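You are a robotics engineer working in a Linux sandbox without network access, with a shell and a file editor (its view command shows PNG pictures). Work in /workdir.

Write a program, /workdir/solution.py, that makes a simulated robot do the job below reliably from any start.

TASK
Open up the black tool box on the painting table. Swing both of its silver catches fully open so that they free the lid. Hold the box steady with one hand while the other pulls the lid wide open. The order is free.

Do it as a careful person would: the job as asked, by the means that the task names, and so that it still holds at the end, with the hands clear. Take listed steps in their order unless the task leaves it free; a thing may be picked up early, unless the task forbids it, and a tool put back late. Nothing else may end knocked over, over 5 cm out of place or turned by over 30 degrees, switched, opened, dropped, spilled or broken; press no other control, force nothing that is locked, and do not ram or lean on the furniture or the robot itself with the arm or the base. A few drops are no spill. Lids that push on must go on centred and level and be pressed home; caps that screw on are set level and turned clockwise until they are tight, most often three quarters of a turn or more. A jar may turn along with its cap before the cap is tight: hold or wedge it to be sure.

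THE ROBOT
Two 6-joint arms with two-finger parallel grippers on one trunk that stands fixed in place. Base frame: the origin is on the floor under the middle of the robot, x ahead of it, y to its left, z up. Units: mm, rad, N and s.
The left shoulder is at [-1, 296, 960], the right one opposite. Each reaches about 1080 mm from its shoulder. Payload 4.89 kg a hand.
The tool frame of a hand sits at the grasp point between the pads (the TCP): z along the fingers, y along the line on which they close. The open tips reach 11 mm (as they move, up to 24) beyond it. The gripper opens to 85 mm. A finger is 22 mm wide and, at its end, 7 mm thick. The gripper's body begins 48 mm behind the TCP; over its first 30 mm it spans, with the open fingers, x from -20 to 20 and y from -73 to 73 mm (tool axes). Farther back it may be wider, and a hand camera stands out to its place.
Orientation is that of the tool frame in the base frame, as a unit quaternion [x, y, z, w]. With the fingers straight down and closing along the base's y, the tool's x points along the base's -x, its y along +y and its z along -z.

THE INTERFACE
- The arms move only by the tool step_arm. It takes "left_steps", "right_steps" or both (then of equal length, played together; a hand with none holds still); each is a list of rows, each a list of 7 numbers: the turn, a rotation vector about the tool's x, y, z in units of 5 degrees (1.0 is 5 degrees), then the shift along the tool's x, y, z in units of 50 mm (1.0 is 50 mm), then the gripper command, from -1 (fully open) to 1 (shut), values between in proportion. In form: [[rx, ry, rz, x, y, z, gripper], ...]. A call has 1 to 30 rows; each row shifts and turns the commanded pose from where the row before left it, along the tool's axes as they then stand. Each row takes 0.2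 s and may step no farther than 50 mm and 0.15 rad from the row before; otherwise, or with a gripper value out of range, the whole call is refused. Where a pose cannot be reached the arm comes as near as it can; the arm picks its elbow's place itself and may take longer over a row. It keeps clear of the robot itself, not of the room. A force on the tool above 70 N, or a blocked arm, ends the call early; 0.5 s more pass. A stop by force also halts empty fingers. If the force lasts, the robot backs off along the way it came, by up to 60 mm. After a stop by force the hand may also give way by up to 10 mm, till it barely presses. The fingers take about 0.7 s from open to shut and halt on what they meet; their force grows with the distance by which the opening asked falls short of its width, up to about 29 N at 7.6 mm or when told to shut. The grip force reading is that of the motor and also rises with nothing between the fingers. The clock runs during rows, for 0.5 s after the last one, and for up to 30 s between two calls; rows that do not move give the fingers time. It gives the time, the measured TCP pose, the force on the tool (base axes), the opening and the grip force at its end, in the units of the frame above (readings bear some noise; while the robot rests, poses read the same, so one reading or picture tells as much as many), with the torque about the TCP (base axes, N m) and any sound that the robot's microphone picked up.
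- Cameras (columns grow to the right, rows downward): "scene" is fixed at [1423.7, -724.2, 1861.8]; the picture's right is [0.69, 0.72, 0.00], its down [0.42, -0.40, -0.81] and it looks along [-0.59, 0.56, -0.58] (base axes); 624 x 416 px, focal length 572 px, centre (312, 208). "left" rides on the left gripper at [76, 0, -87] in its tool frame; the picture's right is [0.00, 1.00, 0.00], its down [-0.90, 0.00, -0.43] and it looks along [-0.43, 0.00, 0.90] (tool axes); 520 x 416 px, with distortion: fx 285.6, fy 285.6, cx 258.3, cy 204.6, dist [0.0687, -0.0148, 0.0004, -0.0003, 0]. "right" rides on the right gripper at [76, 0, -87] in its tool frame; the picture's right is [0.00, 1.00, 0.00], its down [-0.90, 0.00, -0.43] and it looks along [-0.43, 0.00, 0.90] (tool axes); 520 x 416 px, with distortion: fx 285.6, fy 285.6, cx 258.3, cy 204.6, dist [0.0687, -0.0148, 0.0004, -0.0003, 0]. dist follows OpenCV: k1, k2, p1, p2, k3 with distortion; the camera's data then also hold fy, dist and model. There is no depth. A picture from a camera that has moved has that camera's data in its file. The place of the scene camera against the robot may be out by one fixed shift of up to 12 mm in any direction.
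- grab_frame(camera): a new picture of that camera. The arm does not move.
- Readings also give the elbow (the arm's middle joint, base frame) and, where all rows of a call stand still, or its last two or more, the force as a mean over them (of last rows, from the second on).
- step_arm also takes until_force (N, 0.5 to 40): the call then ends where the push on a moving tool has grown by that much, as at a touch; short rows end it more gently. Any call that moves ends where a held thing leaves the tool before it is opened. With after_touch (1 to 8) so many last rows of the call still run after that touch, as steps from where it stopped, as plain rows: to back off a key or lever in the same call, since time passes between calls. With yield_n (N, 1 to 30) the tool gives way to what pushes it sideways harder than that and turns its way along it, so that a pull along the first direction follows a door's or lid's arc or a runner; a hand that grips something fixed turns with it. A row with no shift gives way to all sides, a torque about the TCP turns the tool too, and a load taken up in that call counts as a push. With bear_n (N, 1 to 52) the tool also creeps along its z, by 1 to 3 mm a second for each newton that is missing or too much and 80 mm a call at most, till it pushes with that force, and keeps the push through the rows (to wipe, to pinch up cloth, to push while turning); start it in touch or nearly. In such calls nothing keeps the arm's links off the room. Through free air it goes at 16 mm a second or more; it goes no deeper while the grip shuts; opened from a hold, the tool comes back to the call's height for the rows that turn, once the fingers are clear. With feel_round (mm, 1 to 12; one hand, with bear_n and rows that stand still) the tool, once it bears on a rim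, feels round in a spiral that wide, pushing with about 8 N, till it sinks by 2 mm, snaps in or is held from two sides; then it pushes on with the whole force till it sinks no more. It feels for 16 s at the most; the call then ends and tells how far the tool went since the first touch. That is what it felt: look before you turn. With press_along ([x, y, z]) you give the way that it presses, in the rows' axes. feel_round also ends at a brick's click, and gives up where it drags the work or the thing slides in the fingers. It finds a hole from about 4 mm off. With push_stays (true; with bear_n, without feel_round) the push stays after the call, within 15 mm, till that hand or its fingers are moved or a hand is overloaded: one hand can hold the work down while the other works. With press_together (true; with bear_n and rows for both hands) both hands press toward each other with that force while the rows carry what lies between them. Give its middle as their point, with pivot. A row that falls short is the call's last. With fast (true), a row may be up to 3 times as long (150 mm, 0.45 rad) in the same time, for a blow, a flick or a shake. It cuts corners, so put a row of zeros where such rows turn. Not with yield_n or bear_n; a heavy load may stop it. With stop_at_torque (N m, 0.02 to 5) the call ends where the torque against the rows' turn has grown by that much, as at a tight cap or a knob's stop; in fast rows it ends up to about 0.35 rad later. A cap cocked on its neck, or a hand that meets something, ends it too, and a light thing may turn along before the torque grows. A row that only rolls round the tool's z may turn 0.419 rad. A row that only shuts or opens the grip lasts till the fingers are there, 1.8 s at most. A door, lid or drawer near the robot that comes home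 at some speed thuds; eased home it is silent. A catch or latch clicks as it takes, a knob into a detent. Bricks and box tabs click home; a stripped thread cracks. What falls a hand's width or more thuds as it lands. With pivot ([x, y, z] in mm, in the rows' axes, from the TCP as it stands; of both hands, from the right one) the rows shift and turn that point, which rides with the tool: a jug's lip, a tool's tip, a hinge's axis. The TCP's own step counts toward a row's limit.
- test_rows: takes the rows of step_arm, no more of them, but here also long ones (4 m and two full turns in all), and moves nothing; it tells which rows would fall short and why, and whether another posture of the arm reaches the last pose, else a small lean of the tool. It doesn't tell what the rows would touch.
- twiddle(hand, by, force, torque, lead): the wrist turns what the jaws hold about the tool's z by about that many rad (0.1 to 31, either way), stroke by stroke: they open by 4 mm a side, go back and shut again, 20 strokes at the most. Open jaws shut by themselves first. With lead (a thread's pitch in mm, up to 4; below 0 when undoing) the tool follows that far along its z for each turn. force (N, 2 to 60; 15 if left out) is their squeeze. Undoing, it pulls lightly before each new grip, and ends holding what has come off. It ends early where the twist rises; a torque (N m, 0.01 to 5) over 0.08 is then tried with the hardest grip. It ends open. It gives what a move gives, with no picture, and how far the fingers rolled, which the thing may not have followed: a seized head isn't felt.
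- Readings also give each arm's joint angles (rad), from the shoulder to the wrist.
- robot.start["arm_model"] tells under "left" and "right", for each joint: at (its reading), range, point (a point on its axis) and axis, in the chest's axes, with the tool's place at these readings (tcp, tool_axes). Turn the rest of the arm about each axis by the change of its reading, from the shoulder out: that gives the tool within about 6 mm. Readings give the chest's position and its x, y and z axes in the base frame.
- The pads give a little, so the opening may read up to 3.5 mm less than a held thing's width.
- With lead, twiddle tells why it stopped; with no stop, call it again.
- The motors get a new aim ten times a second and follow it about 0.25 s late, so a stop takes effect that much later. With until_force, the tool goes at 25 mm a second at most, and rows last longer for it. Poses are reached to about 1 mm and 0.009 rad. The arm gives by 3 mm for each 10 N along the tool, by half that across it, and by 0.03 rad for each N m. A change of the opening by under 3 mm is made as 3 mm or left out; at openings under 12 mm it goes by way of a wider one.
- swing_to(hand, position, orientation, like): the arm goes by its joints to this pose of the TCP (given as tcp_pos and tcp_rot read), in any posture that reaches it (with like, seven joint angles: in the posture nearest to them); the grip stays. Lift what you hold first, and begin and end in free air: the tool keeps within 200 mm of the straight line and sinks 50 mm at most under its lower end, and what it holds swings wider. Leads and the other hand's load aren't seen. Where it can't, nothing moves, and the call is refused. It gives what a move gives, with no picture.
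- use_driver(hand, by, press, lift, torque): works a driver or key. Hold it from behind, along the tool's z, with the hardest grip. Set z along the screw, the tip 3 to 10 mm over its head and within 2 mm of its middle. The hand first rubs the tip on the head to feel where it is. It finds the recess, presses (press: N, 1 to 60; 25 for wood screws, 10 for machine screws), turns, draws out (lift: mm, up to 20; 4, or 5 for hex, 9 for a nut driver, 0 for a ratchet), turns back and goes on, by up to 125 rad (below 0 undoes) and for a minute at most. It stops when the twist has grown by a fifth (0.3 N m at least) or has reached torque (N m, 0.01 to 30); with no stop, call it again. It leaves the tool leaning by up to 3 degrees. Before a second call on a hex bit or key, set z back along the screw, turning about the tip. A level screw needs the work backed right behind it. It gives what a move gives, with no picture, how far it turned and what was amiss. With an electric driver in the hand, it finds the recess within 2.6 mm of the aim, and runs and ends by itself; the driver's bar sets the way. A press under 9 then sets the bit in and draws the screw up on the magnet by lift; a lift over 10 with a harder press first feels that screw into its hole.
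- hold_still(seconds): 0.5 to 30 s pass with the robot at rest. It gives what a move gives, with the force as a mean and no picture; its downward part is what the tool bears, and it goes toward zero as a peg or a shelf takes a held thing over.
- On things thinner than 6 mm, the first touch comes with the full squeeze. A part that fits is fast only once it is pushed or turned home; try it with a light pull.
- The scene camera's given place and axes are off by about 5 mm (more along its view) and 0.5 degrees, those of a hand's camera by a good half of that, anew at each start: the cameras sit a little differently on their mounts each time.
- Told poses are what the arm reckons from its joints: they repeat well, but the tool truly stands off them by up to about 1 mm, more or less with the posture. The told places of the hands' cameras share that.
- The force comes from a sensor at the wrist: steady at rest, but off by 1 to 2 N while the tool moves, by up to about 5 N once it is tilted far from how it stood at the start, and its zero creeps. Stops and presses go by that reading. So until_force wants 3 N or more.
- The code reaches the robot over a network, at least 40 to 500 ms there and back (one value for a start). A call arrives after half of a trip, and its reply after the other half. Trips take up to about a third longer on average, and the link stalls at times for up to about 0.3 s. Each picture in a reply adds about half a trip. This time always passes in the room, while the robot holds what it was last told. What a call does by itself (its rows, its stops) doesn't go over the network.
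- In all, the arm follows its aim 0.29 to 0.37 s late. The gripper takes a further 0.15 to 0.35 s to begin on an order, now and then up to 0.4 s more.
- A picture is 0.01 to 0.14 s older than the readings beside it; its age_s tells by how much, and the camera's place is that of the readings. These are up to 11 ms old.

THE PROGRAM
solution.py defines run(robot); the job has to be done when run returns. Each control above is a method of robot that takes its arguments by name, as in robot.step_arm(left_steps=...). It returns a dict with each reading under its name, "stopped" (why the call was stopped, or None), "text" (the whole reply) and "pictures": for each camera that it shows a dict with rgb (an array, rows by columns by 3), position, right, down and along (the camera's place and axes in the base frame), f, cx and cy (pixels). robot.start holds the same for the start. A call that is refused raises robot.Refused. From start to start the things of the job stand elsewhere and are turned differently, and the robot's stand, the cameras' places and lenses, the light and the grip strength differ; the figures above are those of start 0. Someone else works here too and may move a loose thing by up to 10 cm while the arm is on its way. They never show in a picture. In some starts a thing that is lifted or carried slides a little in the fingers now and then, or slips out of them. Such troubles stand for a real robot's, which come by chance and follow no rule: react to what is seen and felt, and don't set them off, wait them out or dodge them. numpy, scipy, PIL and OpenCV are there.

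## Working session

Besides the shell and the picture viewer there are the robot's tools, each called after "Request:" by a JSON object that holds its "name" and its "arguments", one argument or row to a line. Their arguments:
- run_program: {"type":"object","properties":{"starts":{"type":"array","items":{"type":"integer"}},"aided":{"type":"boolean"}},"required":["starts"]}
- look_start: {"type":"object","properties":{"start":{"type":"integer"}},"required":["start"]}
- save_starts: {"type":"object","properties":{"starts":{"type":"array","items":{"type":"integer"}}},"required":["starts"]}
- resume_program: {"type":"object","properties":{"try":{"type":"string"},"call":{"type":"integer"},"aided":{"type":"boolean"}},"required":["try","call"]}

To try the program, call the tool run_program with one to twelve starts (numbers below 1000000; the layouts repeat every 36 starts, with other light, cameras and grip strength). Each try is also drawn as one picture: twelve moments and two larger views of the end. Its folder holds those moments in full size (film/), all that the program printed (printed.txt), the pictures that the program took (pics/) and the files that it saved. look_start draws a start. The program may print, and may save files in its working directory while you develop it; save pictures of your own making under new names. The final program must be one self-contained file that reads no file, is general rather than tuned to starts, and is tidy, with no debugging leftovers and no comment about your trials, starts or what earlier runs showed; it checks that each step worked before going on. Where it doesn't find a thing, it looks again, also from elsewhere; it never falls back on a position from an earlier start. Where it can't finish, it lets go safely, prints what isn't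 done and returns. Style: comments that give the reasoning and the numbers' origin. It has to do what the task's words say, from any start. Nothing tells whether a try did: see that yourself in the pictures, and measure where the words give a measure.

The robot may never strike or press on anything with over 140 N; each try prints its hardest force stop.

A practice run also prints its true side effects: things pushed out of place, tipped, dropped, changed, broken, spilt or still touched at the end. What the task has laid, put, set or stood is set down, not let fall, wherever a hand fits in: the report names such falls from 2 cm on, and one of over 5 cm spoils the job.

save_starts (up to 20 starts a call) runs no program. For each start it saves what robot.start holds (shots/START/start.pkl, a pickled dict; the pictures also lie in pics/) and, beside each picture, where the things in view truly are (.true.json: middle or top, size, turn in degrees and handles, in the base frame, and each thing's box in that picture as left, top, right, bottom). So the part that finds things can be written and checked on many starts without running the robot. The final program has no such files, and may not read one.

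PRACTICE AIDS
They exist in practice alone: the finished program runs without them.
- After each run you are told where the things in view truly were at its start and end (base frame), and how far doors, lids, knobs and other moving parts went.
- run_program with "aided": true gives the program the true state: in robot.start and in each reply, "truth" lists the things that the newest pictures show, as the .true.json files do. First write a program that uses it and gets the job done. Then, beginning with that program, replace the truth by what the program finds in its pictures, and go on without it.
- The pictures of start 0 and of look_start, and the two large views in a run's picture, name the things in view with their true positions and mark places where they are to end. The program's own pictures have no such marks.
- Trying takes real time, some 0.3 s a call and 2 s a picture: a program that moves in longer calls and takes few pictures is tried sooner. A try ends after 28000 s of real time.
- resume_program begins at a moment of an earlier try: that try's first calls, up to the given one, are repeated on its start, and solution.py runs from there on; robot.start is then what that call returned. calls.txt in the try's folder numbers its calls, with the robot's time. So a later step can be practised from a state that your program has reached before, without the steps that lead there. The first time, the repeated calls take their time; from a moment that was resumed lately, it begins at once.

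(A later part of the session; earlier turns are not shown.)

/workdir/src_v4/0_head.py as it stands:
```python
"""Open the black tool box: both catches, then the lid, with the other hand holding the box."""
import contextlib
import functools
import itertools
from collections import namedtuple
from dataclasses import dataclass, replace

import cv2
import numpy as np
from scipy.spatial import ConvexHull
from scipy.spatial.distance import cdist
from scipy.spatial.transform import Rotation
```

```bash
cd /workdir && ls src dev && wc -l src/*.py && cat src/e_eyes.py
```

```text
dev:
aided.sh
base.py
build.py
calib.py
cam.py
dev.sh
e1.py
fault.sh
final.sh
kin.py
lint.py
logs.py
mont.py
reach.py
sub.py
t.py
t_follow.py
util.py
vis.py
why.py
x_aided.py
x_catch.py
x_dbg.py
x_e1.py
x_eyes.py
x_fault.py
x_fault2.py
x_lid.py
x_log.py
x_short.py
x_trace.py

src:
0_head.py
a_model.py
b_moves.py
c_plan.py
d_arms.py
e_eyes.py
e_look.py
f_job.py
   21 src/0_head.py
  247 src/a_model.py
  253 src/b_moves.py
  209 src/c_plan.py
  100 src/d_arms.py
  201 src/e_eyes.py
  219 src/e_look.py
  320 src/f_job.py
 1570 total


# --------------------------------------------------------------------------------------
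# Finding the box, and following it.
# --------------------------------------------------------------------------------------
# The hand camera in the tool's frame; its axes are the picture's right, down and along.
HAND_CAMERA = pose(np.column_stack([Y, unit((-0.9, 0, -0.43)), unit((-0.43, 0, 0.9))]), (76, 0, -87))
HALF_TURN = pose(spin(Z, 180))
# Shadows and dark things behind the box hide up to a third of its outline. At a wrong place,
# less than this share of the outline finds an edge.
AGREES = 0.45


def viewpoints(hand, scene, turn):
    """Two postures from which a hand's camera sees the box, rolled half a turn against each other.

    The errors of the camera's mount then act in opposite ways, and so can be told from the box's place.
    """
    aim = scene.box[:3, 3] + 140 * Z
    toward = np.degrees(np.arctan2(*(ARM_BASE * MIRROR[hand] - aim)[1::-1]))
    poses, costs = [], []
    # From 540 mm on, the whole box is in the picture however that is rolled.
    for side, rise, distance, roll in itertools.product(
            (-25, 0, 25), (40, 50, 60, 70), (540, 600), np.arange(0, 180, 30)):
        along = -spin(Z, toward + side) @ spin(Y, -rise) @ X
        for half in (0, 180):
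            # The box is put 3 degrees above the picture's middle, clear of the fingers.
            axes = axes_from(along, np.cross(along, Z)) @ spin(Z, roll + half) @ spin(X, -3)
            poses.append(pose(axes, aim - distance * along) @ np.linalg.inv(HAND_CAMERA))
        costs.append((70 - rise) / 40 + distance / 200 + abs(side - turn) / 60)
    q, slack = postures(hand, poses)
    centres, radii, gaps = arm_gaps(hand, q, 85, scene, scene.lid)
    parked = arm_balls(OTHER[hand], PARKED, 85)
    gaps = np.minimum(gaps, [gap_between((c[None], radii), parked) - 25 for c in centres])
    merit = np.where((slack > 0.1) & (gaps > 30), np.minimum(slack, 0.35) * 3, -np.inf)
    merit = merit.reshape(-1, 2).min(axis=1) - costs
    return q.reshape(-1, 2, 6)[np.argmax(merit)] if np.isfinite(merit.max()) else []


def dark_blocks(views, count=5):
    """Places where something dark of the box's size stands, the likeliest first, either way round."""
    # A map of all of the table that the arms can reach, in cells of about three pixels.
    cell = 6
    x, y = np.meshgrid(np.arange(330, 1300, cell), np.arange(-780, 780, cell))
    layers = []
    for view, height in itertools.product(views, (10, 110, 200)):
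        points = np.stack([x, y, np.full_like(x, TABLE_Z + height)], axis=-1)
        dark = np.clip((DARK - view.sample(view.vivid, view.told, points)) / 0.1, -1, 1)
        layers.append(np.where(blocked(view.told[:3, 3], points, view.balls), np.nan, dark))
    # Over the box's footprint it is dark at every height and from every side. What is seen
    # at fewer than three heights counts less.
    solid = np.nan_to_num(np.fmin.reduce(layers)) * np.minimum(np.isfinite(layers).sum(axis=0) / 3, 1)
    u, v = np.meshgrid(*[np.arange(-50, 51) * cell] * 2)
    headings, scores = np.arange(0, 180, 4), []
    for heading in headings:
        local = np.stack([u, v, 0 * u], axis=-1) @ spin(Z, heading)
        out = np.maximum(np.abs(local[..., 0]) - HALF_LENGTH, np.abs(local[..., 1]) - HALF_WIDTH)
        inside, ring = out < -6, (out > 6) & (out < 45)
        # A dark footprint in a bright ring scores 1.5; a half hidden one still more than 0.4.
        scores.append(cv2.filter2D(solid, -1, inside / inside.sum() - 0.5 * ring / ring.sum()))
    scores = np.where(x > TABLE_EDGE, scores, -np.inf)
    for _ in range(count):
        k, *at = np.unravel_index(np.argmax(scores), scores.shape)
        at = tuple(at)
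        if scores[k][at] < 0.4:
            return
        yield box_frame(x[at], y[at], headings[k])
        alike = np.abs((headings - headings[k] + 90) % 180 - 90) < 15
        scores[alike[:, None, None] & (np.hypot(x - x[at], y - y[at]) < 45)] = -np.inf


def shine(view, T, box):
    """How bright the shut catches are against the wall, at their spots that have the box behind them."""
    eye = carry(np.linalg.inv(box), T[:3, 3])
    spots = np.array([(x + side, 113, z)
                      for x in CATCH_X for side in (-14, -5, 5, 14) for z in range(134, 190, 8)])
    wall = spots * (0.5, 0.9, 1)
    plates, walls = (view.sample(view.grey, T, carry(box, points)[None])[0] for points in (spots, wall))
    valid = (BODY.crossed(eye, spots, -3) | LID.crossed(eye, spots, -3)) & (eye[1] > 130)
    valid &= np.isfinite(plates + walls) & ~blocked(T[:3, 3], carry(box, spots), view.balls)
    return plates[valid] / np.median(walls[valid]) if valid.any() else np.zeros(0)


def table_spot(y):
    return box_frame(TABLE_EDGE + 200, y, 0)


class Eyes:
    """Keeps the scene's box up to date. A survey finds it and calibrates the cameras on it;
    from then on a picture or two are enough to follow it."""

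    def __init__(self, robot, arms):
        self.robot, self.arms = robot, arms
        self.belief, self.lost = None, True
        # Whether the last survey found the box just where it had been doubted to be.
        self.misled = False
        # Each new search looks from another side, and if need be at another part of the table.
        self.searches = itertools.cycle(((0, 0), (25, 280), (-25, -280)))
        # Till the box is found, the arms only move high over the table; any place serves for that.
        self.scene = Scene(table_spot(0))

    def views(self, cameras):
        return [View(c, self.robot.grab_frame(camera=c)["pictures"][c], self.arms) for c in cameras]

    def tour(self, scene, turn):
        """Pictures of a place from two postures of each arm."""
        views = []
        for hand in HANDS:
            for q in viewpoints(hand, scene, turn):
                self.arms.travel(hand, q, 85, self.scene)
                views += self.views([hand])
            self.arms.park(self.scene)
        return views

    def guess(self, views):
        """The place that explains the pictures best, or None if none does."""
        best, most = None, 0
        for box in dark_blocks(views):
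            if self.belief and abs(offset(self.belief.box, box)[1]) > 90:
                box = box @ HALF_TURN
            belief = Belief(box).fitted(views, self.scene, 20)
            seen, found, _ = belief.evidence(views, self.scene)
            # 60 points are as long as the box. The best of several places has to agree better than one.
            if found > max(most, 0.6 * seen, 60):
                best, most = belief.box, found
        return best

    @staticmethod
    def front(belief, views):
        """The box's frame with y toward the catches, or None if the pictures don't show that side."""
        for box in (belief.box, belief.box @ HALF_TURN):
            ratios = np.concatenate([shine(view, belief.camera(view), box) for view in views])
            # The catches are about twice as bright as the wall, or more.
            if len(ratios) > 12 and np.median(ratios) > 1.5:
                return box
        return None

    def survey(self):
        """Find the box afresh, from seven pictures or more."""
        for turn, y in itertools.islice(self.searches, 3):
            views = self.views(CAMERAS)
            box = self.guess(views)
            if box is None:
                views += self.tour(Scene(table_spot(y)), turn)
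                # Glare on the lid may hide the box from one camera, so each is also left out in turn.
                some = (views, *([v for v in views if v.camera != camera] for camera in CAMERAS))
                box = next((b for b in map(self.guess, some) if b is not None), None)
            if box is None:
                continue
            self.scene.box = box
            views += self.tour(self.scene, turn)
            belief = Belief(box).fitted(views, self.scene, 20)
            seen, found, _ = belief.evidence(views, self.scene)
            # If the box was moved meanwhile, the scene camera's first and last picture don't fit alike.
            first, last = (belief.evidence([v], self.scene).found for v in (views[0], *self.views(["scene"])))
            box = belief.box if self.belief else self.front(belief, views)
            if found > AGREES * seen and abs(first - last) < 0.1 * (first + last) + 5 and box is not None:
                self.misled = self.belief is not None and corner_shift(self.belief.box, box) < 12
                self.belief, self.lost = belief, False
                self.expect(box)
                return
        raise Setback("the box wasn't found")

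    def expect(self, box):
        self.belief.put(box)
        self.scene.box = box

    def follow(self, hands, doubt):
        """Refit the box, which may have moved by some mm; tell whether it is still that near."""
        views = self.views(("scene", *hands))
        belief = self.belief.fitted(views, self.scene, doubt)
        seen, found, empty = belief.evidence(views, self.scene)
        # Where the arms hide nearly all of the box, the touch of the hands has to tell.
        if seen < 30:
            return True
        near = corner_shift(self.scene.box, belief.box) < 2.5 * doubt
        if not (near and found > AGREES * seen and empty < 10):
            # Glare and dark things behind the box spoil the evidence, too. But then a search of the
            # whole table leads to the same place, within the 20 mm that raw cameras may be off.
            box = self.guess(views)
            if box is None and self.misled:
                return True
            if box is None or not near or corner_shift(box, belief.box) > 20:
                # The arms need a rough place of the box to get clear of it.
                self.lost, self.scene.box = True, self.scene.box if box is None else box
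                return False
        self.belief, self.scene.box = belief, belief.box
        return True

    def see_lid(self, angles):
        """Find at which of these angles the lid rests, and refit the box, which it may have jolted."""
        views, fits = self.views(CAMERAS), []
        for degrees in angles:
            scene = replace(self.scene, lid=degrees)
            belief = self.belief.fitted(views, scene, 12)
            seen, found, empty = belief.evidence(views, scene)
            # What was expected stands unless the pictures clearly differ.
            score = (found - 2 * empty) / max(seen, 30) + 0.15 * (degrees == self.scene.lid)
            fits.append((score, degrees, belief if found > AGREES * max(seen, 30) else self.belief))
        _, self.scene.lid, self.belief = max(fits, key=lambda fit: fit[0])
        self.scene.box = self.belief.box
```

```bash
cd /workdir && cat src/f_job.py
```

```text
# --------------------------------------------------------------------------------------
# The job.
# --------------------------------------------------------------------------------------
# Enough for each of the three steps to go wrong more than twice.
MOST_SETBACKS = 8


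class Job:
    def __init__(self, robot):
        self.arms, self.planner = Arms(robot), Planner()
        self.eyes = Eyes(robot, self.arms)
        self.scene = self.eyes.scene
        # Where the box belongs; it may be slid away from there for a step, but has to come back.
        self.home = None
        # Whether a shift of the box would be the hands' own doing.
        self.touched = False
        # What takes the hands off the box again, last entry first.
        self.exits = []
        # While a hand has the lid: its keys from where it took the lid to wide open.
        self.trail = []

    # ---- What all steps share ----

    def go(self, hand, poses, **options):
        """Move through poses that are given in the box's frame."""
        return self.arms.go(hand, [self.scene.box @ T for T in poses], **options)

    def approach(self, hand, target, what):
        """Go near the box, through what should be free air."""
        # The force reading may be off by 5 N, so 8 N is a sure touch.
        if not self.go(hand, [target], step=5, until_force=8.0):
            raise Setback(f"the {hand} hand met something on its way to {what}")

    def height_over(self, hand, target):
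        return self.arms.pose(hand)[2, 3] - (self.scene.box @ target)[2, 3]

    def holds(self, hand, how):
        return how.HELD[0] < self.arms.width(hand) < how.HELD[1]

    def find_box(self):
        before = self.eyes.belief.box if self.eyes.belief else None
        self.eyes.survey()
        if before is None:
            self.home = self.scene.box
        elif not self.touched:
            # Someone else has moved the box, and its place with it.
            self.home = self.scene.box @ np.linalg.inv(before) @ self.home

    def look(self, hands):
        # The hands' work shifts the box by up to 5 mm.
        if not self.eyes.follow(hands, 5):
            raise Setback("the box isn't where it was")

    def take_up(self, *options):
        """Bring the hands to where they wait, and see that the box is still where it was."""
        for option in options:
            self.arms.travel(option.hand, option.q[0], option.how.keys()[0].opening, self.scene)
        self.touched = False
        self.look(HANDS)

    def draw_back(self):
        while self.exits:
            self.exits.pop()()
        self.arms.park(self.scene)

    def take_handle(self, hand, how):
        self.approach(hand, how.at(self.scene.lid, 3), "the handle")
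        self.go(hand, [how.at(self.scene.lid)], step=2, loaded=True)
        self.arms.grip(hand, 0, loaded=True)
        if not self.holds(hand, how):
            raise Setback("the jaws missed the handle")

    def let_go(self, hand, way_out):
        self.arms.grip(hand, way_out.opening)
        self.go(hand, [way_out.pose], step=10)

    # ---- Bringing the box within reach ----

    def slide_box(self, target):
        """Slide the shut box over the table by its handle."""
        option = target is not None and self.planner.slide(self.scene, target)
        if not option:
            raise Setback("the box is out of reach")
        hand, how = option.hand, option.how
        self.take_up(option)
        self.exits.append(lambda: self.let_go(hand, how.way_out(0)))
        self.take_handle(hand, how)
        self.touched, box = True, self.scene.box
        shift, turn = (target - box)[:3, 3], offset(box, target)[1]
        shares, stroke = arc(0, 1, 0.1), 0
        if abs(turn) > 2:
            # Turning the box on the spot takes 1 N m, which pries the jaws open. While it slides,
            # it turns easily. So it is walked to and fro, 2 degrees a stroke, and then once more.
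            shares, stroke = np.minimum(np.arange(1, 2 * int(abs(turn) / 4) + 5) * 2 / abs(turn), 1), 24
        way = [shifted(box, s * shift - stroke * (1 - i % 2) * X) @ pose(spin(Z, s * turn)) @ how.at(0)
               for i, s in enumerate(shares)]
        arrived = self.arms.go(hand, way, step=8, loaded=True)
        self.eyes.expect(target if arrived else self.arms.pose(hand) @ np.linalg.inv(how.at(0)))
        self.draw_back()
        # The box lags in the jaws, by up to 15 mm at its ends.
        if not self.eyes.follow(HANDS, 15):
            self.find_box()

    def arrange(self, plan, place):
        """A plan for a step. Without one, the box is slid first, and again if it lagged in the jaws."""
        for _ in range(3):
            found = plan()
            if found:
                return found
            self.slide_box(place())
        raise Setback("the box can't be brought within reach")

    # ---- The catches ----

    def press_lid(self, hand, press):
        """Hold the box down, with twice the force that a catch takes."""
        self.exits.append(lambda: self.go(hand, [press.at(STAND_OFF + 12)], step=15))
        self.approach(hand, press.at(7), "the lid")
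        self.arms.bear(hand, -Z, 42, push_stays=True)
        if abs(self.height_over(hand, press.at(0))) > 8:
            raise Setback("the holding hand didn't find the lid")

    def snap_catch(self, hand, stroke):
        """Drag the catch off its keeper and on, till there is room for the fingertips behind it."""
        def drag(first, last, newtons):
            way = [(stroke.on_tab(a) - stroke.on_tab(first))[:3, 3] for a in arc(first, last, 3)]
            poses = [shifted(self.arms.pose(hand), self.scene.box[:3, :3] @ by) for by in way]
            self.arms.bear(hand, -Z, newtons, then=poses, settle=2)

        # The catch snaps at 10 to 20 N, and the pads' friction is 0.57.
        for newtons in (26, 38, 50):
            self.approach(hand, stroke.on_tab(0, 7), "the catch")
            if self.go(hand, [stroke.on_tab(0, -7)], step=3, until_force=4.0):
                # No tab is in the way: the catch has come off its keeper already.
                return
            self.arms.bear(hand, -Z, newtons)
            before = self.arms.force(hand)
            drag(0, stroke.SNAPPED, newtons)
            # Pads that slip on a catch that still holds are held back by their friction.
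            if (self.arms.force(hand) - before) @ self.scene.box[:3, 1] > -0.2 * newtons:
                drag(stroke.SNAPPED, stroke.FREED, 14)
                return
            self.arms.go(hand, [shifted(self.arms.pose(hand), 30 * Z)], step=12)
        raise Setback("the catch didn't come off its keeper")

    def rise_from_catch(self, hand, stroke):
        """Go straight up to over the tab's height, so that the tips don't draw the catch shut again."""
        height = self.height_over(hand, stroke.on_tab(0, 22))
        self.arms.go(hand, [shifted(self.arms.pose(hand), -height * Z)], step=12)

    def push_catch(self, hand, stroke):
        """Push the freed catch down from behind; tell whether its stop was felt."""
        self.go(hand, [stroke.behind(37, 30)], step=12)
        self.approach(hand, stroke.behind(37), "the back of the catch")
        self.go(hand, [stroke.behind(a) for a in arc(37, 62, 3)])
        self.arms.bear(hand, -Z, 16)
        # On the back of a catch that lies on its stop, the tips stand at 75 degrees. Tips that
        # have missed it sink on by 30 mm, and on one that is still shut they stay as much higher.
        height = self.height_over(hand, stroke.behind(75))
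        self.go(hand, [stroke.behind(50, 5)], step=8)
        return -12 < height < 9

    def place_for_catches(self):
        return self.planner.place_for_catches(self.scene, self.planner.resting_place(self.home))

    def open_catch(self, index):
        plan = self.arrange(lambda: self.planner.catch(index, self.scene), self.place_for_catches)
        hand, stroke = plan.worker.hand, plan.worker.how
        self.take_up(plan.holder, plan.worker)
        self.press_lid(plan.holder.hand, plan.holder.how)
        self.look([hand])
        self.touched = True
        self.exits.append(lambda: self.go(hand, [stroke.behind(45, 90)], step=15))
        try:
            self.snap_catch(hand, stroke)
        finally:
            self.rise_from_catch(hand, stroke)
        on_stop = self.push_catch(hand, stroke)
        self.draw_back()
        if not on_stop:
            raise Setback("the catch's stop wasn't felt where it should be")
        self.scene.catches = tuple(CATCH_OPEN if i == index else a for i, a in enumerate(self.scene.catches))

    # ---- The lid ----

    def plan_lid(self):
        """A plan for the lid with the box where it stands, if that is near enough to its place."""
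        shift, turn = offset(self.home, self.scene.box)
        # Of the 5 cm and 30 degrees that are allowed, a fifth is kept for the work on the lid.
        return self.planner.lid(self.scene.box) if shift < 40 and abs(turn) < 24 else None

    def lead(self, hand, keys, **options):
        """Lead the hand that has the lid through keys."""
        way = [(self.scene.box @ k.pose, k.opening) for k in keys]
        return self.arms.move({hand: way}, loaded=True, **options)

    def take_lid(self, hand, lift, legs):
        """Get hold of the lid, at the angle at which it rests."""
        degrees = self.scene.lid
        if isinstance(lift, LipLift):
            # The finger comes in 6 mm under the lip, twice the error of the box's place.
            seated = lift.under(degrees, lift.SEATED, 6)
            self.approach(hand, lift.under(degrees, -6, 6).pose, "the lip")
            self.go(hand, [seated.pose], step=3)
        else:
            seated = Key(lift.at(degrees), 0, degrees)
            self.take_handle(hand, lift)
        self.trail = [seated, *(k for k in itertools.chain(*legs) if k.lid > degrees)]

    def leave_lid(self, hand, lift, angles):
        """Break off: lower the lid if the hand may still have it, let go, and see where it rests."""
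        trail, self.trail = self.trail, []
        if trail:
            local = np.linalg.inv(self.scene.box) @ self.arms.pose(hand)
            at = int(np.argmin([np.linalg.norm((k.pose - local)[:3, 3]) for k in trail]))
            if self.arms.opening[hand] or self.holds(hand, lift):
                # The lid weighs up to 10 N on the hand; a greater change means that it is down.
                self.lead(hand, trail[at::-1], until_force=15.0)
            elif trail[at].lid > TOPPLE:
                # The lid falls open, so the hand keeps ahead of it.
                self.go(hand, [k.pose for k in trail[at:]], opening=lift.way_out(LID_OPEN).opening)
                self.scene.lid = LID_OPEN
        self.arms.grip(hand, lift.way_out(self.scene.lid).opening)
        self.arms.go(hand, [backed(self.arms.pose(hand), STAND_OFF)], step=10)
        self.eyes.see_lid(angles)

    def lift_ajar(self, plan, keys):
        """Raise the lid a little, with the holding hand braced against a wall."""
        hand, lift, other, hold = plan.worker.hand, plan.worker.how, plan.holder.hand, plan.holder.how
        by_lip = isinstance(lift, LipLift)
        self.exits.append(lambda: self.go(other, [hold.at_wall(-STAND_OFF)], step=10))
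        # Unless it is gripped by the handle, the box slides at 3 N, too little to be felt for sure.
        # So the brace stays on it by a slight way of its own, and a finger under the lip goes along.
        self.approach(other, hold.at_wall(-7), "the wall")
        self.go(other, [hold.at_wall(3 if by_lip else 8)], step=2, until_force=4.0)
        depth = (np.linalg.inv(self.scene.box) @ self.arms.aim[other] - hold.at_wall(0))[:3, 3] @ hold.inward
        depths = depth + np.linspace(0.5, 2.5, len(keys))
        boxes = [self.scene.box @ pose(place=by_lip * d * hold.inward) for d in depths]
        went = self.arms.move({hand: [(box @ k.pose, k.opening) for box, k in zip(boxes, keys)],
                               other: [(self.scene.box @ hold.at_wall(d), 0) for d in depths]}, loaded=True)
        self.eyes.expect(boxes[-1])
        if not (went and (by_lip or self.holds(hand, lift))):
            raise Setback("the lid didn't rise")

    def hold_rim(self, hand, hold):
        """Go from the wall in under the lid, and bear down. A lid that hadn't risen would be in the way."""
        self.go(hand, [hold.at_wall(-14), hold.over_rim(-18)], step=8, loaded=True)
        self.exits[-1] = lambda: self.go(hand, [hold.over_rim(-STAND_OFF)], step=8)
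        self.approach(hand, hold.over_rim(0), "the rim")
        self.exits.append(lambda: self.go(hand, [hold.on_rim(7), hold.over_rim(0)], step=8))
        self.go(hand, [hold.on_rim(7)], step=4)
        # That is twice the pull on the lid. The rim meets the fingers where they are 4 mm thicker.
        self.arms.bear(hand, -Z, 20, push_stays=True)
        if not -8 < self.height_over(hand, hold.on_rim(0)) < 12:
            raise Setback("the holding hand didn't find the rim")

    def swing_lid(self, hand, lift, legs):
        """Lead the lid from ajar to wide open, and let go of it."""
        to_go = legs[1:]
        for retries in (2, 1, 0):
            if all(self.lead(hand, keys) and self.holds(hand, lift) for keys in to_go):
                self.scene.lid, self.trail = LID_OPEN, []
                self.let_go(hand, lift.way_out(LID_OPEN))
                return
            if not retries:
                raise Setback("the lid stuck or slipped")
            # A lid that comes down rests on the holding fingers, 4 to 18 degrees open. They would
            # drag the box if they drew back now, so they stay, and the lid is taken anew from there.
            self.leave_lid(hand, lift, (*range(4, 19), LID_OPEN))
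            if self.scene.lid == LID_OPEN:
                return
            waiting = lift.way_out(self.scene.lid)
            posture = postures(hand, self.scene.box @ waiting.pose)[0][0]
            self.arms.travel(hand, posture, waiting.opening, self.scene)
            self.take_lid(hand, lift, legs)
            to_go = [k for k in legs[0] + legs[1] if k.lid > self.scene.lid], legs[2]

    def open_lid(self):
        plan = self.arrange(self.plan_lid, lambda: self.planner.resting_place(self.home))
        hand, lift, other, hold = plan.worker.hand, plan.worker.how, plan.holder.hand, plan.holder.how
        # Under the lid's weight the arm gives, so it aims 2 degrees higher than the holder needs.
        legs, at_rest = lift.legs(hold.ajar + 2), (0.0, LID_OPEN)
        self.take_up(plan.holder, plan.worker)
        self.exits.append(lambda: self.leave_lid(hand, lift, at_rest))
        self.take_lid(hand, lift, legs)
        self.touched = True
        self.lift_ajar(plan, legs[0])
        self.hold_rim(other, hold)
        self.swing_lid(hand, lift, legs)
        self.exits = [lambda: self.go(other, [hold.on_rim(18), hold.keys()[-1].pose], step=10)]
        self.draw_back()
        self.eyes.see_lid(at_rest)
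        if self.scene.lid != LID_OPEN:
            raise Setback("the lid didn't stay open")

    def undone(self):
        """The steps that are left, by name."""
        steps = {f"opening the {side} catch": functools.partial(self.open_catch, index)
                 for index, side in enumerate(("right", "left")) if self.scene.catches[index] != CATCH_OPEN}
        return steps if self.scene.lid == LID_OPEN else {**steps, "opening the lid": self.open_lid}


def run(robot):
    job, setbacks = Job(robot), 0
    # Every round begins by getting the hands clear, and the last two rounds do nothing else.
    while setbacks < MOST_SETBACKS + 2:
        try:
            job.draw_back()
            if not job.undone() or setbacks >= MOST_SETBACKS:
                break
            if job.eyes.lost:
                job.find_box()
            step, *_ = job.undone().values()
            step()
        except (Setback, robot.Refused) as setback:
            print("Setback:", setback)
            job.eyes.lost, setbacks = True, setbacks + 1
    print("Not done: " + ", ".join(job.undone()) if job.undone() else "The catches and the lid are open.")
```

```bash
cd /workdir && cat src/0_head.py src/c_plan.py src/d_arms.py
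```

```text
"""Open the black tool box: both catches, then the lid, with the other hand holding the box.

1. The cameras find the box by its outline, and its front by the silver catches.
2. For each catch, one hand presses on the lid and the other swings the catch down to its stop.
3. One hand holds the body, and the other swings the lid open by its handle or by its front lip.

Where the arms can't reach a step, the box is slid nearer by its handle, and put back before the
lid is opened. After a step that fails, the hands draw back, look for the box anew and try again.
"""
import contextlib
import functools
import itertools
from collections import namedtuple
from dataclasses import dataclass, replace

import cv2
import numpy as np
from scipy.spatial import ConvexHull
from scipy.spatial.distance import cdist
from scipy.spatial.transform import Rotation



# --------------------------------------------------------------------------------------
# Planning: which hand does what, in which variant, and how it gets there. The least gaps
# are 3 mm at the gripper (the error of the box's place), 10 mm at the links (the arm model
# is good to 6 mm) and 35 mm between the arms. Wider gaps and joint slack add to the merit.
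# --------------------------------------------------------------------------------------
# Hands high and wide apart, fingers down.
PARKED = np.array([-0.25, -0.15, 1.05, 0.9, np.pi / 2, 0.0])
Option = namedtuple("Option", "hand how merit q balls")
Plan = namedtuple("Plan", "merit worker holder")


@dataclass
class Scene:
    """What is believed of the box."""
    box: np.ndarray
    lid: float = 0.0
    catches: tuple = (0.0, 0.0)


def gap_to_box(points, lid, catches):
    gaps = [gap_to_body(points), gap_to_lid(points, lid)]
    return np.min(gaps + [gap_to_catch(points, x, a) for x, a in zip(CATCH_X, catches)], axis=0)


def gripper_gaps(keys, catches):
    """For each key, the gripper's distance to the box, but for the pads to what they are to touch."""
    balls = np.array([hand_balls(round(k.opening)) for k in keys])
    T = np.array([k.pose for k in keys])
    points = np.einsum("nij,nkj->nki", T[:, :3, :3], balls[..., :3]) + T[:, None, :3, 3]
    parts = [("body", gap_to_body(points)), ("lid", gap_to_lid(points, [k.lid for k in keys]))]
    parts += [("catch", gap_to_catch(points, x, a)) for x, a in zip(CATCH_X, catches)]
    for name, gaps in parts:
        gaps[np.array([name in k.touch for k in keys]), PADS] = np.inf
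    return np.min([gaps - balls[..., 3] for _, gaps in parts], axis=(0, 2))


def arm_gaps(hand, q, opening, scene, lid):
    """The balls of each posture, and their least distance to anything but the box, or the
    links' to the box."""
    centres, radii = arm_balls(hand, q, opening)
    links = carry(np.linalg.inv(scene.box), centres[:, LINKS])
    own = np.linalg.norm(centres[:, PALM, None] - centres[:, None, UPPER_LINKS], axis=-1)
    gaps = (gap_to_box(links, lid, scene.catches) - radii[LINKS],
            (gap_to_room(centres, scene.box) - radii)[:, BELOW_SHOULDER],
            (own - radii[PALM, None] - radii[UPPER_LINKS]).min(axis=-1) + 5)
    return centres, radii, np.min([g.min(axis=-1) for g in gaps], axis=0)


class Family:
    """The variants of a manoeuvre in which the gripper keeps clear of the box.

    The work has to lie at least `nearest` ahead of the robot.
    """

    def __init__(self, variants, catches, nearest=0.0):
        self.nearest = nearest
        keys = [v.keys() for v in variants]
        gap = gripper_gaps([k for ks in keys for k in ks], catches).reshape(len(keys), -1).min(axis=1)
        kept = np.flatnonzero(gap > 3)
        self.variants = [variants[i] for i in kept]
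        self.merit = np.minimum(gap[kept], 9) / 6 - [v.cost for v in self.variants]
        self.poses = np.array([[k.pose for k in keys[i]] for i in kept])
        self.openings = np.array([k.opening for k in keys[0]])
        self.lids = np.array([[k.lid for k in keys[i]] for i in kept])

    def options(self, hand, scene):
        """The variants that this arm can carry out, best first."""
        n = len(self.openings)
        poses = scene.box @ self.poses
        q, slack = postures(hand, poses)
        q, slack = q.reshape(-1, n, 6), slack.reshape(-1, n).min(axis=1)
        # A joint that jumps between two keys has wrapped round, or passes a singular posture.
        smooth = np.abs(np.diff(q, axis=1)).max(axis=(1, 2)) < 0.9
        kept = np.flatnonzero(smooth & (slack > 0.05) & (poses[:, 1, 0, 3] > self.nearest))
        if not len(kept):
            return []
        centres, radii, gaps = arm_gaps(hand, q[kept].reshape(-1, 6), np.tile(self.openings, len(kept)),
                                        scene, self.lids[kept])
        centres, gaps = centres.reshape(len(kept), n, -1, 3), gaps.reshape(-1, n).min(axis=1)
        found = [Option(hand, self.variants[i], self.merit[i] + min(slack[i], 0.35) * 5 + min(gap, 40) / 25,
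                        q[i], (balls, radii))
                 for i, balls, gap in zip(kept, centres, gaps) if gap > 10]
        return sorted(found, key=lambda o: -o.merit)


def best_pair(working, holding, scene):
    """The best way to share a step between the hands, or None."""
    best = None
    for hand in HANDS:
        workers = working.options(hand, scene)
        holders = holding.options(OTHER[hand], scene) if workers else []
        if not holders:
            continue
        radii = holders[0].balls[1][BULK]
        rough = np.array([b.balls[0][1, BULK] for b in holders]).reshape(-1, 3)
        for a in workers:
            if best and a.merit + holders[0].merit <= best.merit:
                break
            # A quick test with a part of the balls spares the full one for most pairs.
            gaps = np.min([(cdist(rough, c[BULK]) - radii).min(axis=1) for c in a.balls[0][1::2]], axis=0)
            for i in np.flatnonzero((gaps.reshape(len(holders), -1) - radii).min(axis=1) > 35):
                b = holders[i]
                if best and a.merit + b.merit <= best.merit:
                    break
                gap = gap_between(a.balls, b.balls)
                merit = a.merit + b.merit - max(70 - gap, 0) / 50
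                if gap > 35 and (best is None or merit > best.merit):
                    best = Plan(merit, a, b)
    return best


def route(hand, start, goal, opening, scene, other):
    """Postures that lead from start to goal, clear of everything and of the other arm's balls."""
    def gaps(q):
        centres, radii, gap = arm_gaps(hand, q, opening, scene, scene.lid)
        gripper = carry(np.linalg.inv(scene.box), centres[:, GRIPPER])
        to_box = gap_to_box(gripper, scene.lid, scene.catches) - radii[GRIPPER]
        to_other = (cdist(centres.reshape(-1, 3), other[0][0]) - other[1]).min(axis=1)
        to_other = to_other.reshape(len(q), -1) - radii
        # Where the wrist passes over the arm's base, the arm would swing round into another posture.
        ahead = dot(centres[:, WRIST] * MIRROR[hand] - ARM_BASE, arm_plane(q[:, 0])[0])
        return np.min([gap, to_box.min(axis=1), to_other.min(axis=1) - 15, ahead - 70], axis=0)

    def line(a, b):
        # Two such steps make one row, which may turn by 0.15 rad.
        return np.linspace(a, b, int(np.abs(b - a).max() / 0.04) + 2)

    at_start, at_goal = gaps(np.array([start, goal])) - 3
    rng = np.random.default_rng(0)
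    for attempt in range(600):
        # Straight at first, then by way of one or two postures farther and farther off that line.
        shares = np.sort(rng.uniform(0, 1, (min(attempt, 1 + attempt % 2), 1)), axis=0)
        aside = rng.normal(0, min(0.15 + attempt / 250, 0.8), (len(shares), 6))
        stops = np.clip(start + shares * (goal - start) + aside, JOINT_LOW + 0.1, JOINT_HIGH - 0.1)
        stops = [start, *stops, goal]
        q = np.concatenate([line(a, b) for a, b in zip(stops, stops[1:])])
        # The arm lags and cuts corners, so 45 mm is wanted, or 25 mm if no such way turns up.
        # Less will do only near an end that itself lies nearer to something.
        wanted = np.minimum(at_start + 40 * np.abs(q - start).max(axis=1),
                            at_goal + 40 * np.abs(q - goal).max(axis=1))
        wanted = np.minimum(wanted, 45 if attempt < 300 else 25)
        if np.all(gaps(q[::5]) >= wanted[::5]) and np.all(gaps(q) >= wanted):
            return q
    return None


def around(box):
    """A place, and those at which a box may well land when it is slid there."""
    return [box, *(shifted(box, 4 * X) @ pose(spin(Z, turn)) for turn in (-2, 2))]


class Planner:
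    def __init__(self):
        swung = (CATCH_OPEN, CATCH_OPEN)
        self.strokes = [Family(CatchStroke.variants(x), swung) for x in CATCH_X]
        # A press beyond the table's edge would tip the box off it.
        self.presses = [Family(LidPress.variants(x), (0, 0), TABLE_EDGE + 20) for x in CATCH_X]
        self.lifts = [Family(HandleGrip.variants((0, 15, 30, 45, 60, 75, 90, LID_OPEN)), swung),
                      Family(LipLift.variants(), swung)]
        self.holds = Family(RimHold.variants(), swung)
        self.carries = Family(HandleGrip.variants((0,)), (0, 0))

    def catch(self, index, scene):
        return best_pair(self.strokes[index], self.presses[index], scene)

    def lid(self, box):
        scene = Scene(box, 0.0, (CATCH_OPEN, CATCH_OPEN))
        plans = [best_pair(lifts, self.holds, scene) for lifts in self.lifts]
        return max(filter(None, plans), key=lambda p: p.merit, default=None)

    def slide(self, scene, target):
        """The best grip on the handle that serves both where the box is and where it is to go."""
        found = []
        for hand in HANDS:
            parked = arm_balls(OTHER[hand], PARKED, 0)
            there = {o.how: o for o in self.carries.options(hand, replace(scene, box=target))}
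            found += [(min(o.merit, there[o.how].merit), o) for o in self.carries.options(hand, scene)
                      if o.how in there and np.abs(o.q - there[o.how].q).max() < 0.9
                      and min(gap_between(parked, p.balls) for p in (o, there[o.how])) > 35]
        return max(found, key=lambda f: f[0], default=(0, None))[1]

    def place_for_catches(self, scene, rest):
        """The place nearest to the resting place at which the shut catches are well in reach."""
        shut = [i for i in (0, 1) if scene.catches[i] < CATCH_OPEN]
        # The box's middle stays 85 mm within the table's edge. A merit of 5.5 leaves slack to spare.
        for x, aside in itertools.product(arc(rest[0, 3], TABLE_EDGE + 85, 22), (0, -40, 40)):
            box = shifted(rest, (x - rest[0, 3], aside, 0))
            plans = (self.catch(i, replace(scene, box=near)) for near in around(box) for i in shut)
            if all(p and p.merit > 5.5 for p in plans) and self.slide(scene, box):
                return box
        return None

    def resting_place(self, home):
        """Where the lid is opened and the box stays: its own place, unless the arms can't share
        the work there. Then it is the least bit aside, well within 5 cm and 30 degrees."""
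        shifts = ((0, 0), (-28, 0), (-20, 20), (-20, -20), (0, 28), (0, -28))
        nudges = sorted(itertools.product(shifts, (0, -7, 7, -13, 13, -19, 19)),
                        key=lambda n: np.hypot(*n[0]) / 28 + abs(n[1]) / 10)
        best = -np.inf, home
        for shift, turn in nudges:
            box = shifted(home, (*shift, 0)) @ pose(spin(Z, turn))
            plans = list(itertools.takewhile(bool, map(self.lid, around(box))))
            if len(plans) == 3:
                return box
            if plans and plans[0].merit + len(plans) > best[0]:
                best = plans[0].merit + len(plans), box
        return best[1]


# --------------------------------------------------------------------------------------
# The robot's calls, in terms of poses in the base frame.
# --------------------------------------------------------------------------------------
class Setback(Exception):
    """A step didn't go as planned. The hands draw back, and the step is tried anew."""


class Arms:
    def __init__(self, robot):
        self.robot, self.reading = robot, robot.start
        # The opening and the pose that each hand was last told.
        self.opening = {hand: self.width(hand) for hand in HANDS}
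        self.aim = {}

    def pose(self, hand):
        axes = Rotation.from_quat(self.reading[hand + "_tcp_rot"]).as_matrix()
        return pose(axes, self.reading[hand + "_tcp_pos"])

    def joints(self, hand):
        # Of the seven angles that are told, the third belongs to no joint.
        return np.delete(self.reading[hand + "_joint angles"], 2)

    def force(self, hand):
        return np.array(self.reading[hand + "_contact_force"])

    def width(self, hand):
        return self.reading[hand + "_grip_width"]

    def balls(self, hand):
        return arm_balls(hand, self.joints(hand), self.width(hand))

    def move(self, ways, step=40.0, loaded=False, **options):
        """Lead hands through their (pose, opening) lists together; tell whether they weren't stopped.

        Rows count from the commanded pose. That is the measured one unless the hand bears a load
        and has given way under it; then it is the aim of the move before.
        """
        at = {hand: self.aim[hand] if loaded else self.pose(hand) for hand in ways}
        rows = {hand: [] for hand in ways}
        for targets in zip(*ways.values()):
            legs = {hand: (Rotation.from_matrix(at[hand][:3, :3].T @ T[:3, :3]).as_rotvec(),
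                           T[:3, 3] - at[hand][:3, 3])
                    for hand, (T, _) in zip(ways, targets)}
            # A row may turn by 0.15 rad. Its units are 5 degrees, 50 mm and half the full opening.
            n = int(max(max(np.linalg.norm(turn) / 0.12, np.linalg.norm(shift) / step)
                        for turn, shift in legs.values())) + 1
            for hand, (T, opening) in zip(ways, targets):
                turn, shift = legs[hand]
                for i in range(n):
                    axes = at[hand][:3, :3] @ Rotation.from_rotvec(turn * i / n).as_matrix()
                    grip = np.clip(1 - opening / 42.5, -1, 1)
                    rows[hand].append(np.r_[np.degrees(turn) / 5 / n, axes.T @ shift / 50 / n, grip].tolist())
                at[hand], self.opening[hand] = T, opening
        self.aim.update(at)
        for i in range(0, max(map(len, rows.values())), 30):
            steps = {hand + "_steps": rows[hand][i:i + 30] for hand in ways}
            self.reading = self.robot.step_arm(**steps, **options)
            if self.reading["stopped"]:
                self.aim.update({hand: self.pose(hand) for hand in ways})
                return False
        return True

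    def go(self, hand, poses, opening=None, **options):
        opening = self.opening[hand] if opening is None else opening
        return self.move({hand: [(T, opening) for T in poses]}, **options)

    def grip(self, hand, opening, loaded=False):
        # Four rows and the half second after them cover the gripper's delay and its whole way.
        self.go(hand, [self.aim[hand] if loaded else self.pose(hand)] * 4, opening, loaded=loaded)

    def bear(self, hand, toward, newtons, then=(), settle=10, **options):
        """Push with a set force, for some rows on the spot and then through the given poses."""
        T = self.pose(hand)
        return self.go(hand, [T] * settle + list(then), bear_n=float(newtons),
                       press_along=(T[:3, :3].T @ toward).tolist(), **options)

    def travel(self, hand, goal, opening, scene):
        """Go through free air to a posture."""
        widest = max(opening, self.width(hand))
        q = route(hand, self.joints(hand), goal, widest, scene, self.balls(OTHER[hand]))
        if q is None:
            raise Setback(f"no free way for the {hand} arm")
        # The arm lags behind quick rows, so four more let it come to rest for pictures and fine moves.
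        poses = skeleton(hand, np.vstack([q[2:-1:2], *[goal] * 5]))[0]
        if not self.go(hand, poses, opening, step=48) or np.abs(self.joints(hand) - goal).max() > 0.15:
            raise Setback(f"the {hand} arm didn't arrive")

    def park(self, scene):
        def send(hand):
            if np.abs(self.joints(hand) - PARKED).max() > 0.05:
                self.travel(hand, PARKED, self.opening[hand], scene)

        # The arm that has turned farther inward is likelier to be in the other's way, so it goes first.
        first, second = sorted(HANDS, key=lambda h: -self.joints(h)[0])
        with contextlib.suppress(Setback):
            send(first)
        send(second)
        send(first)
```

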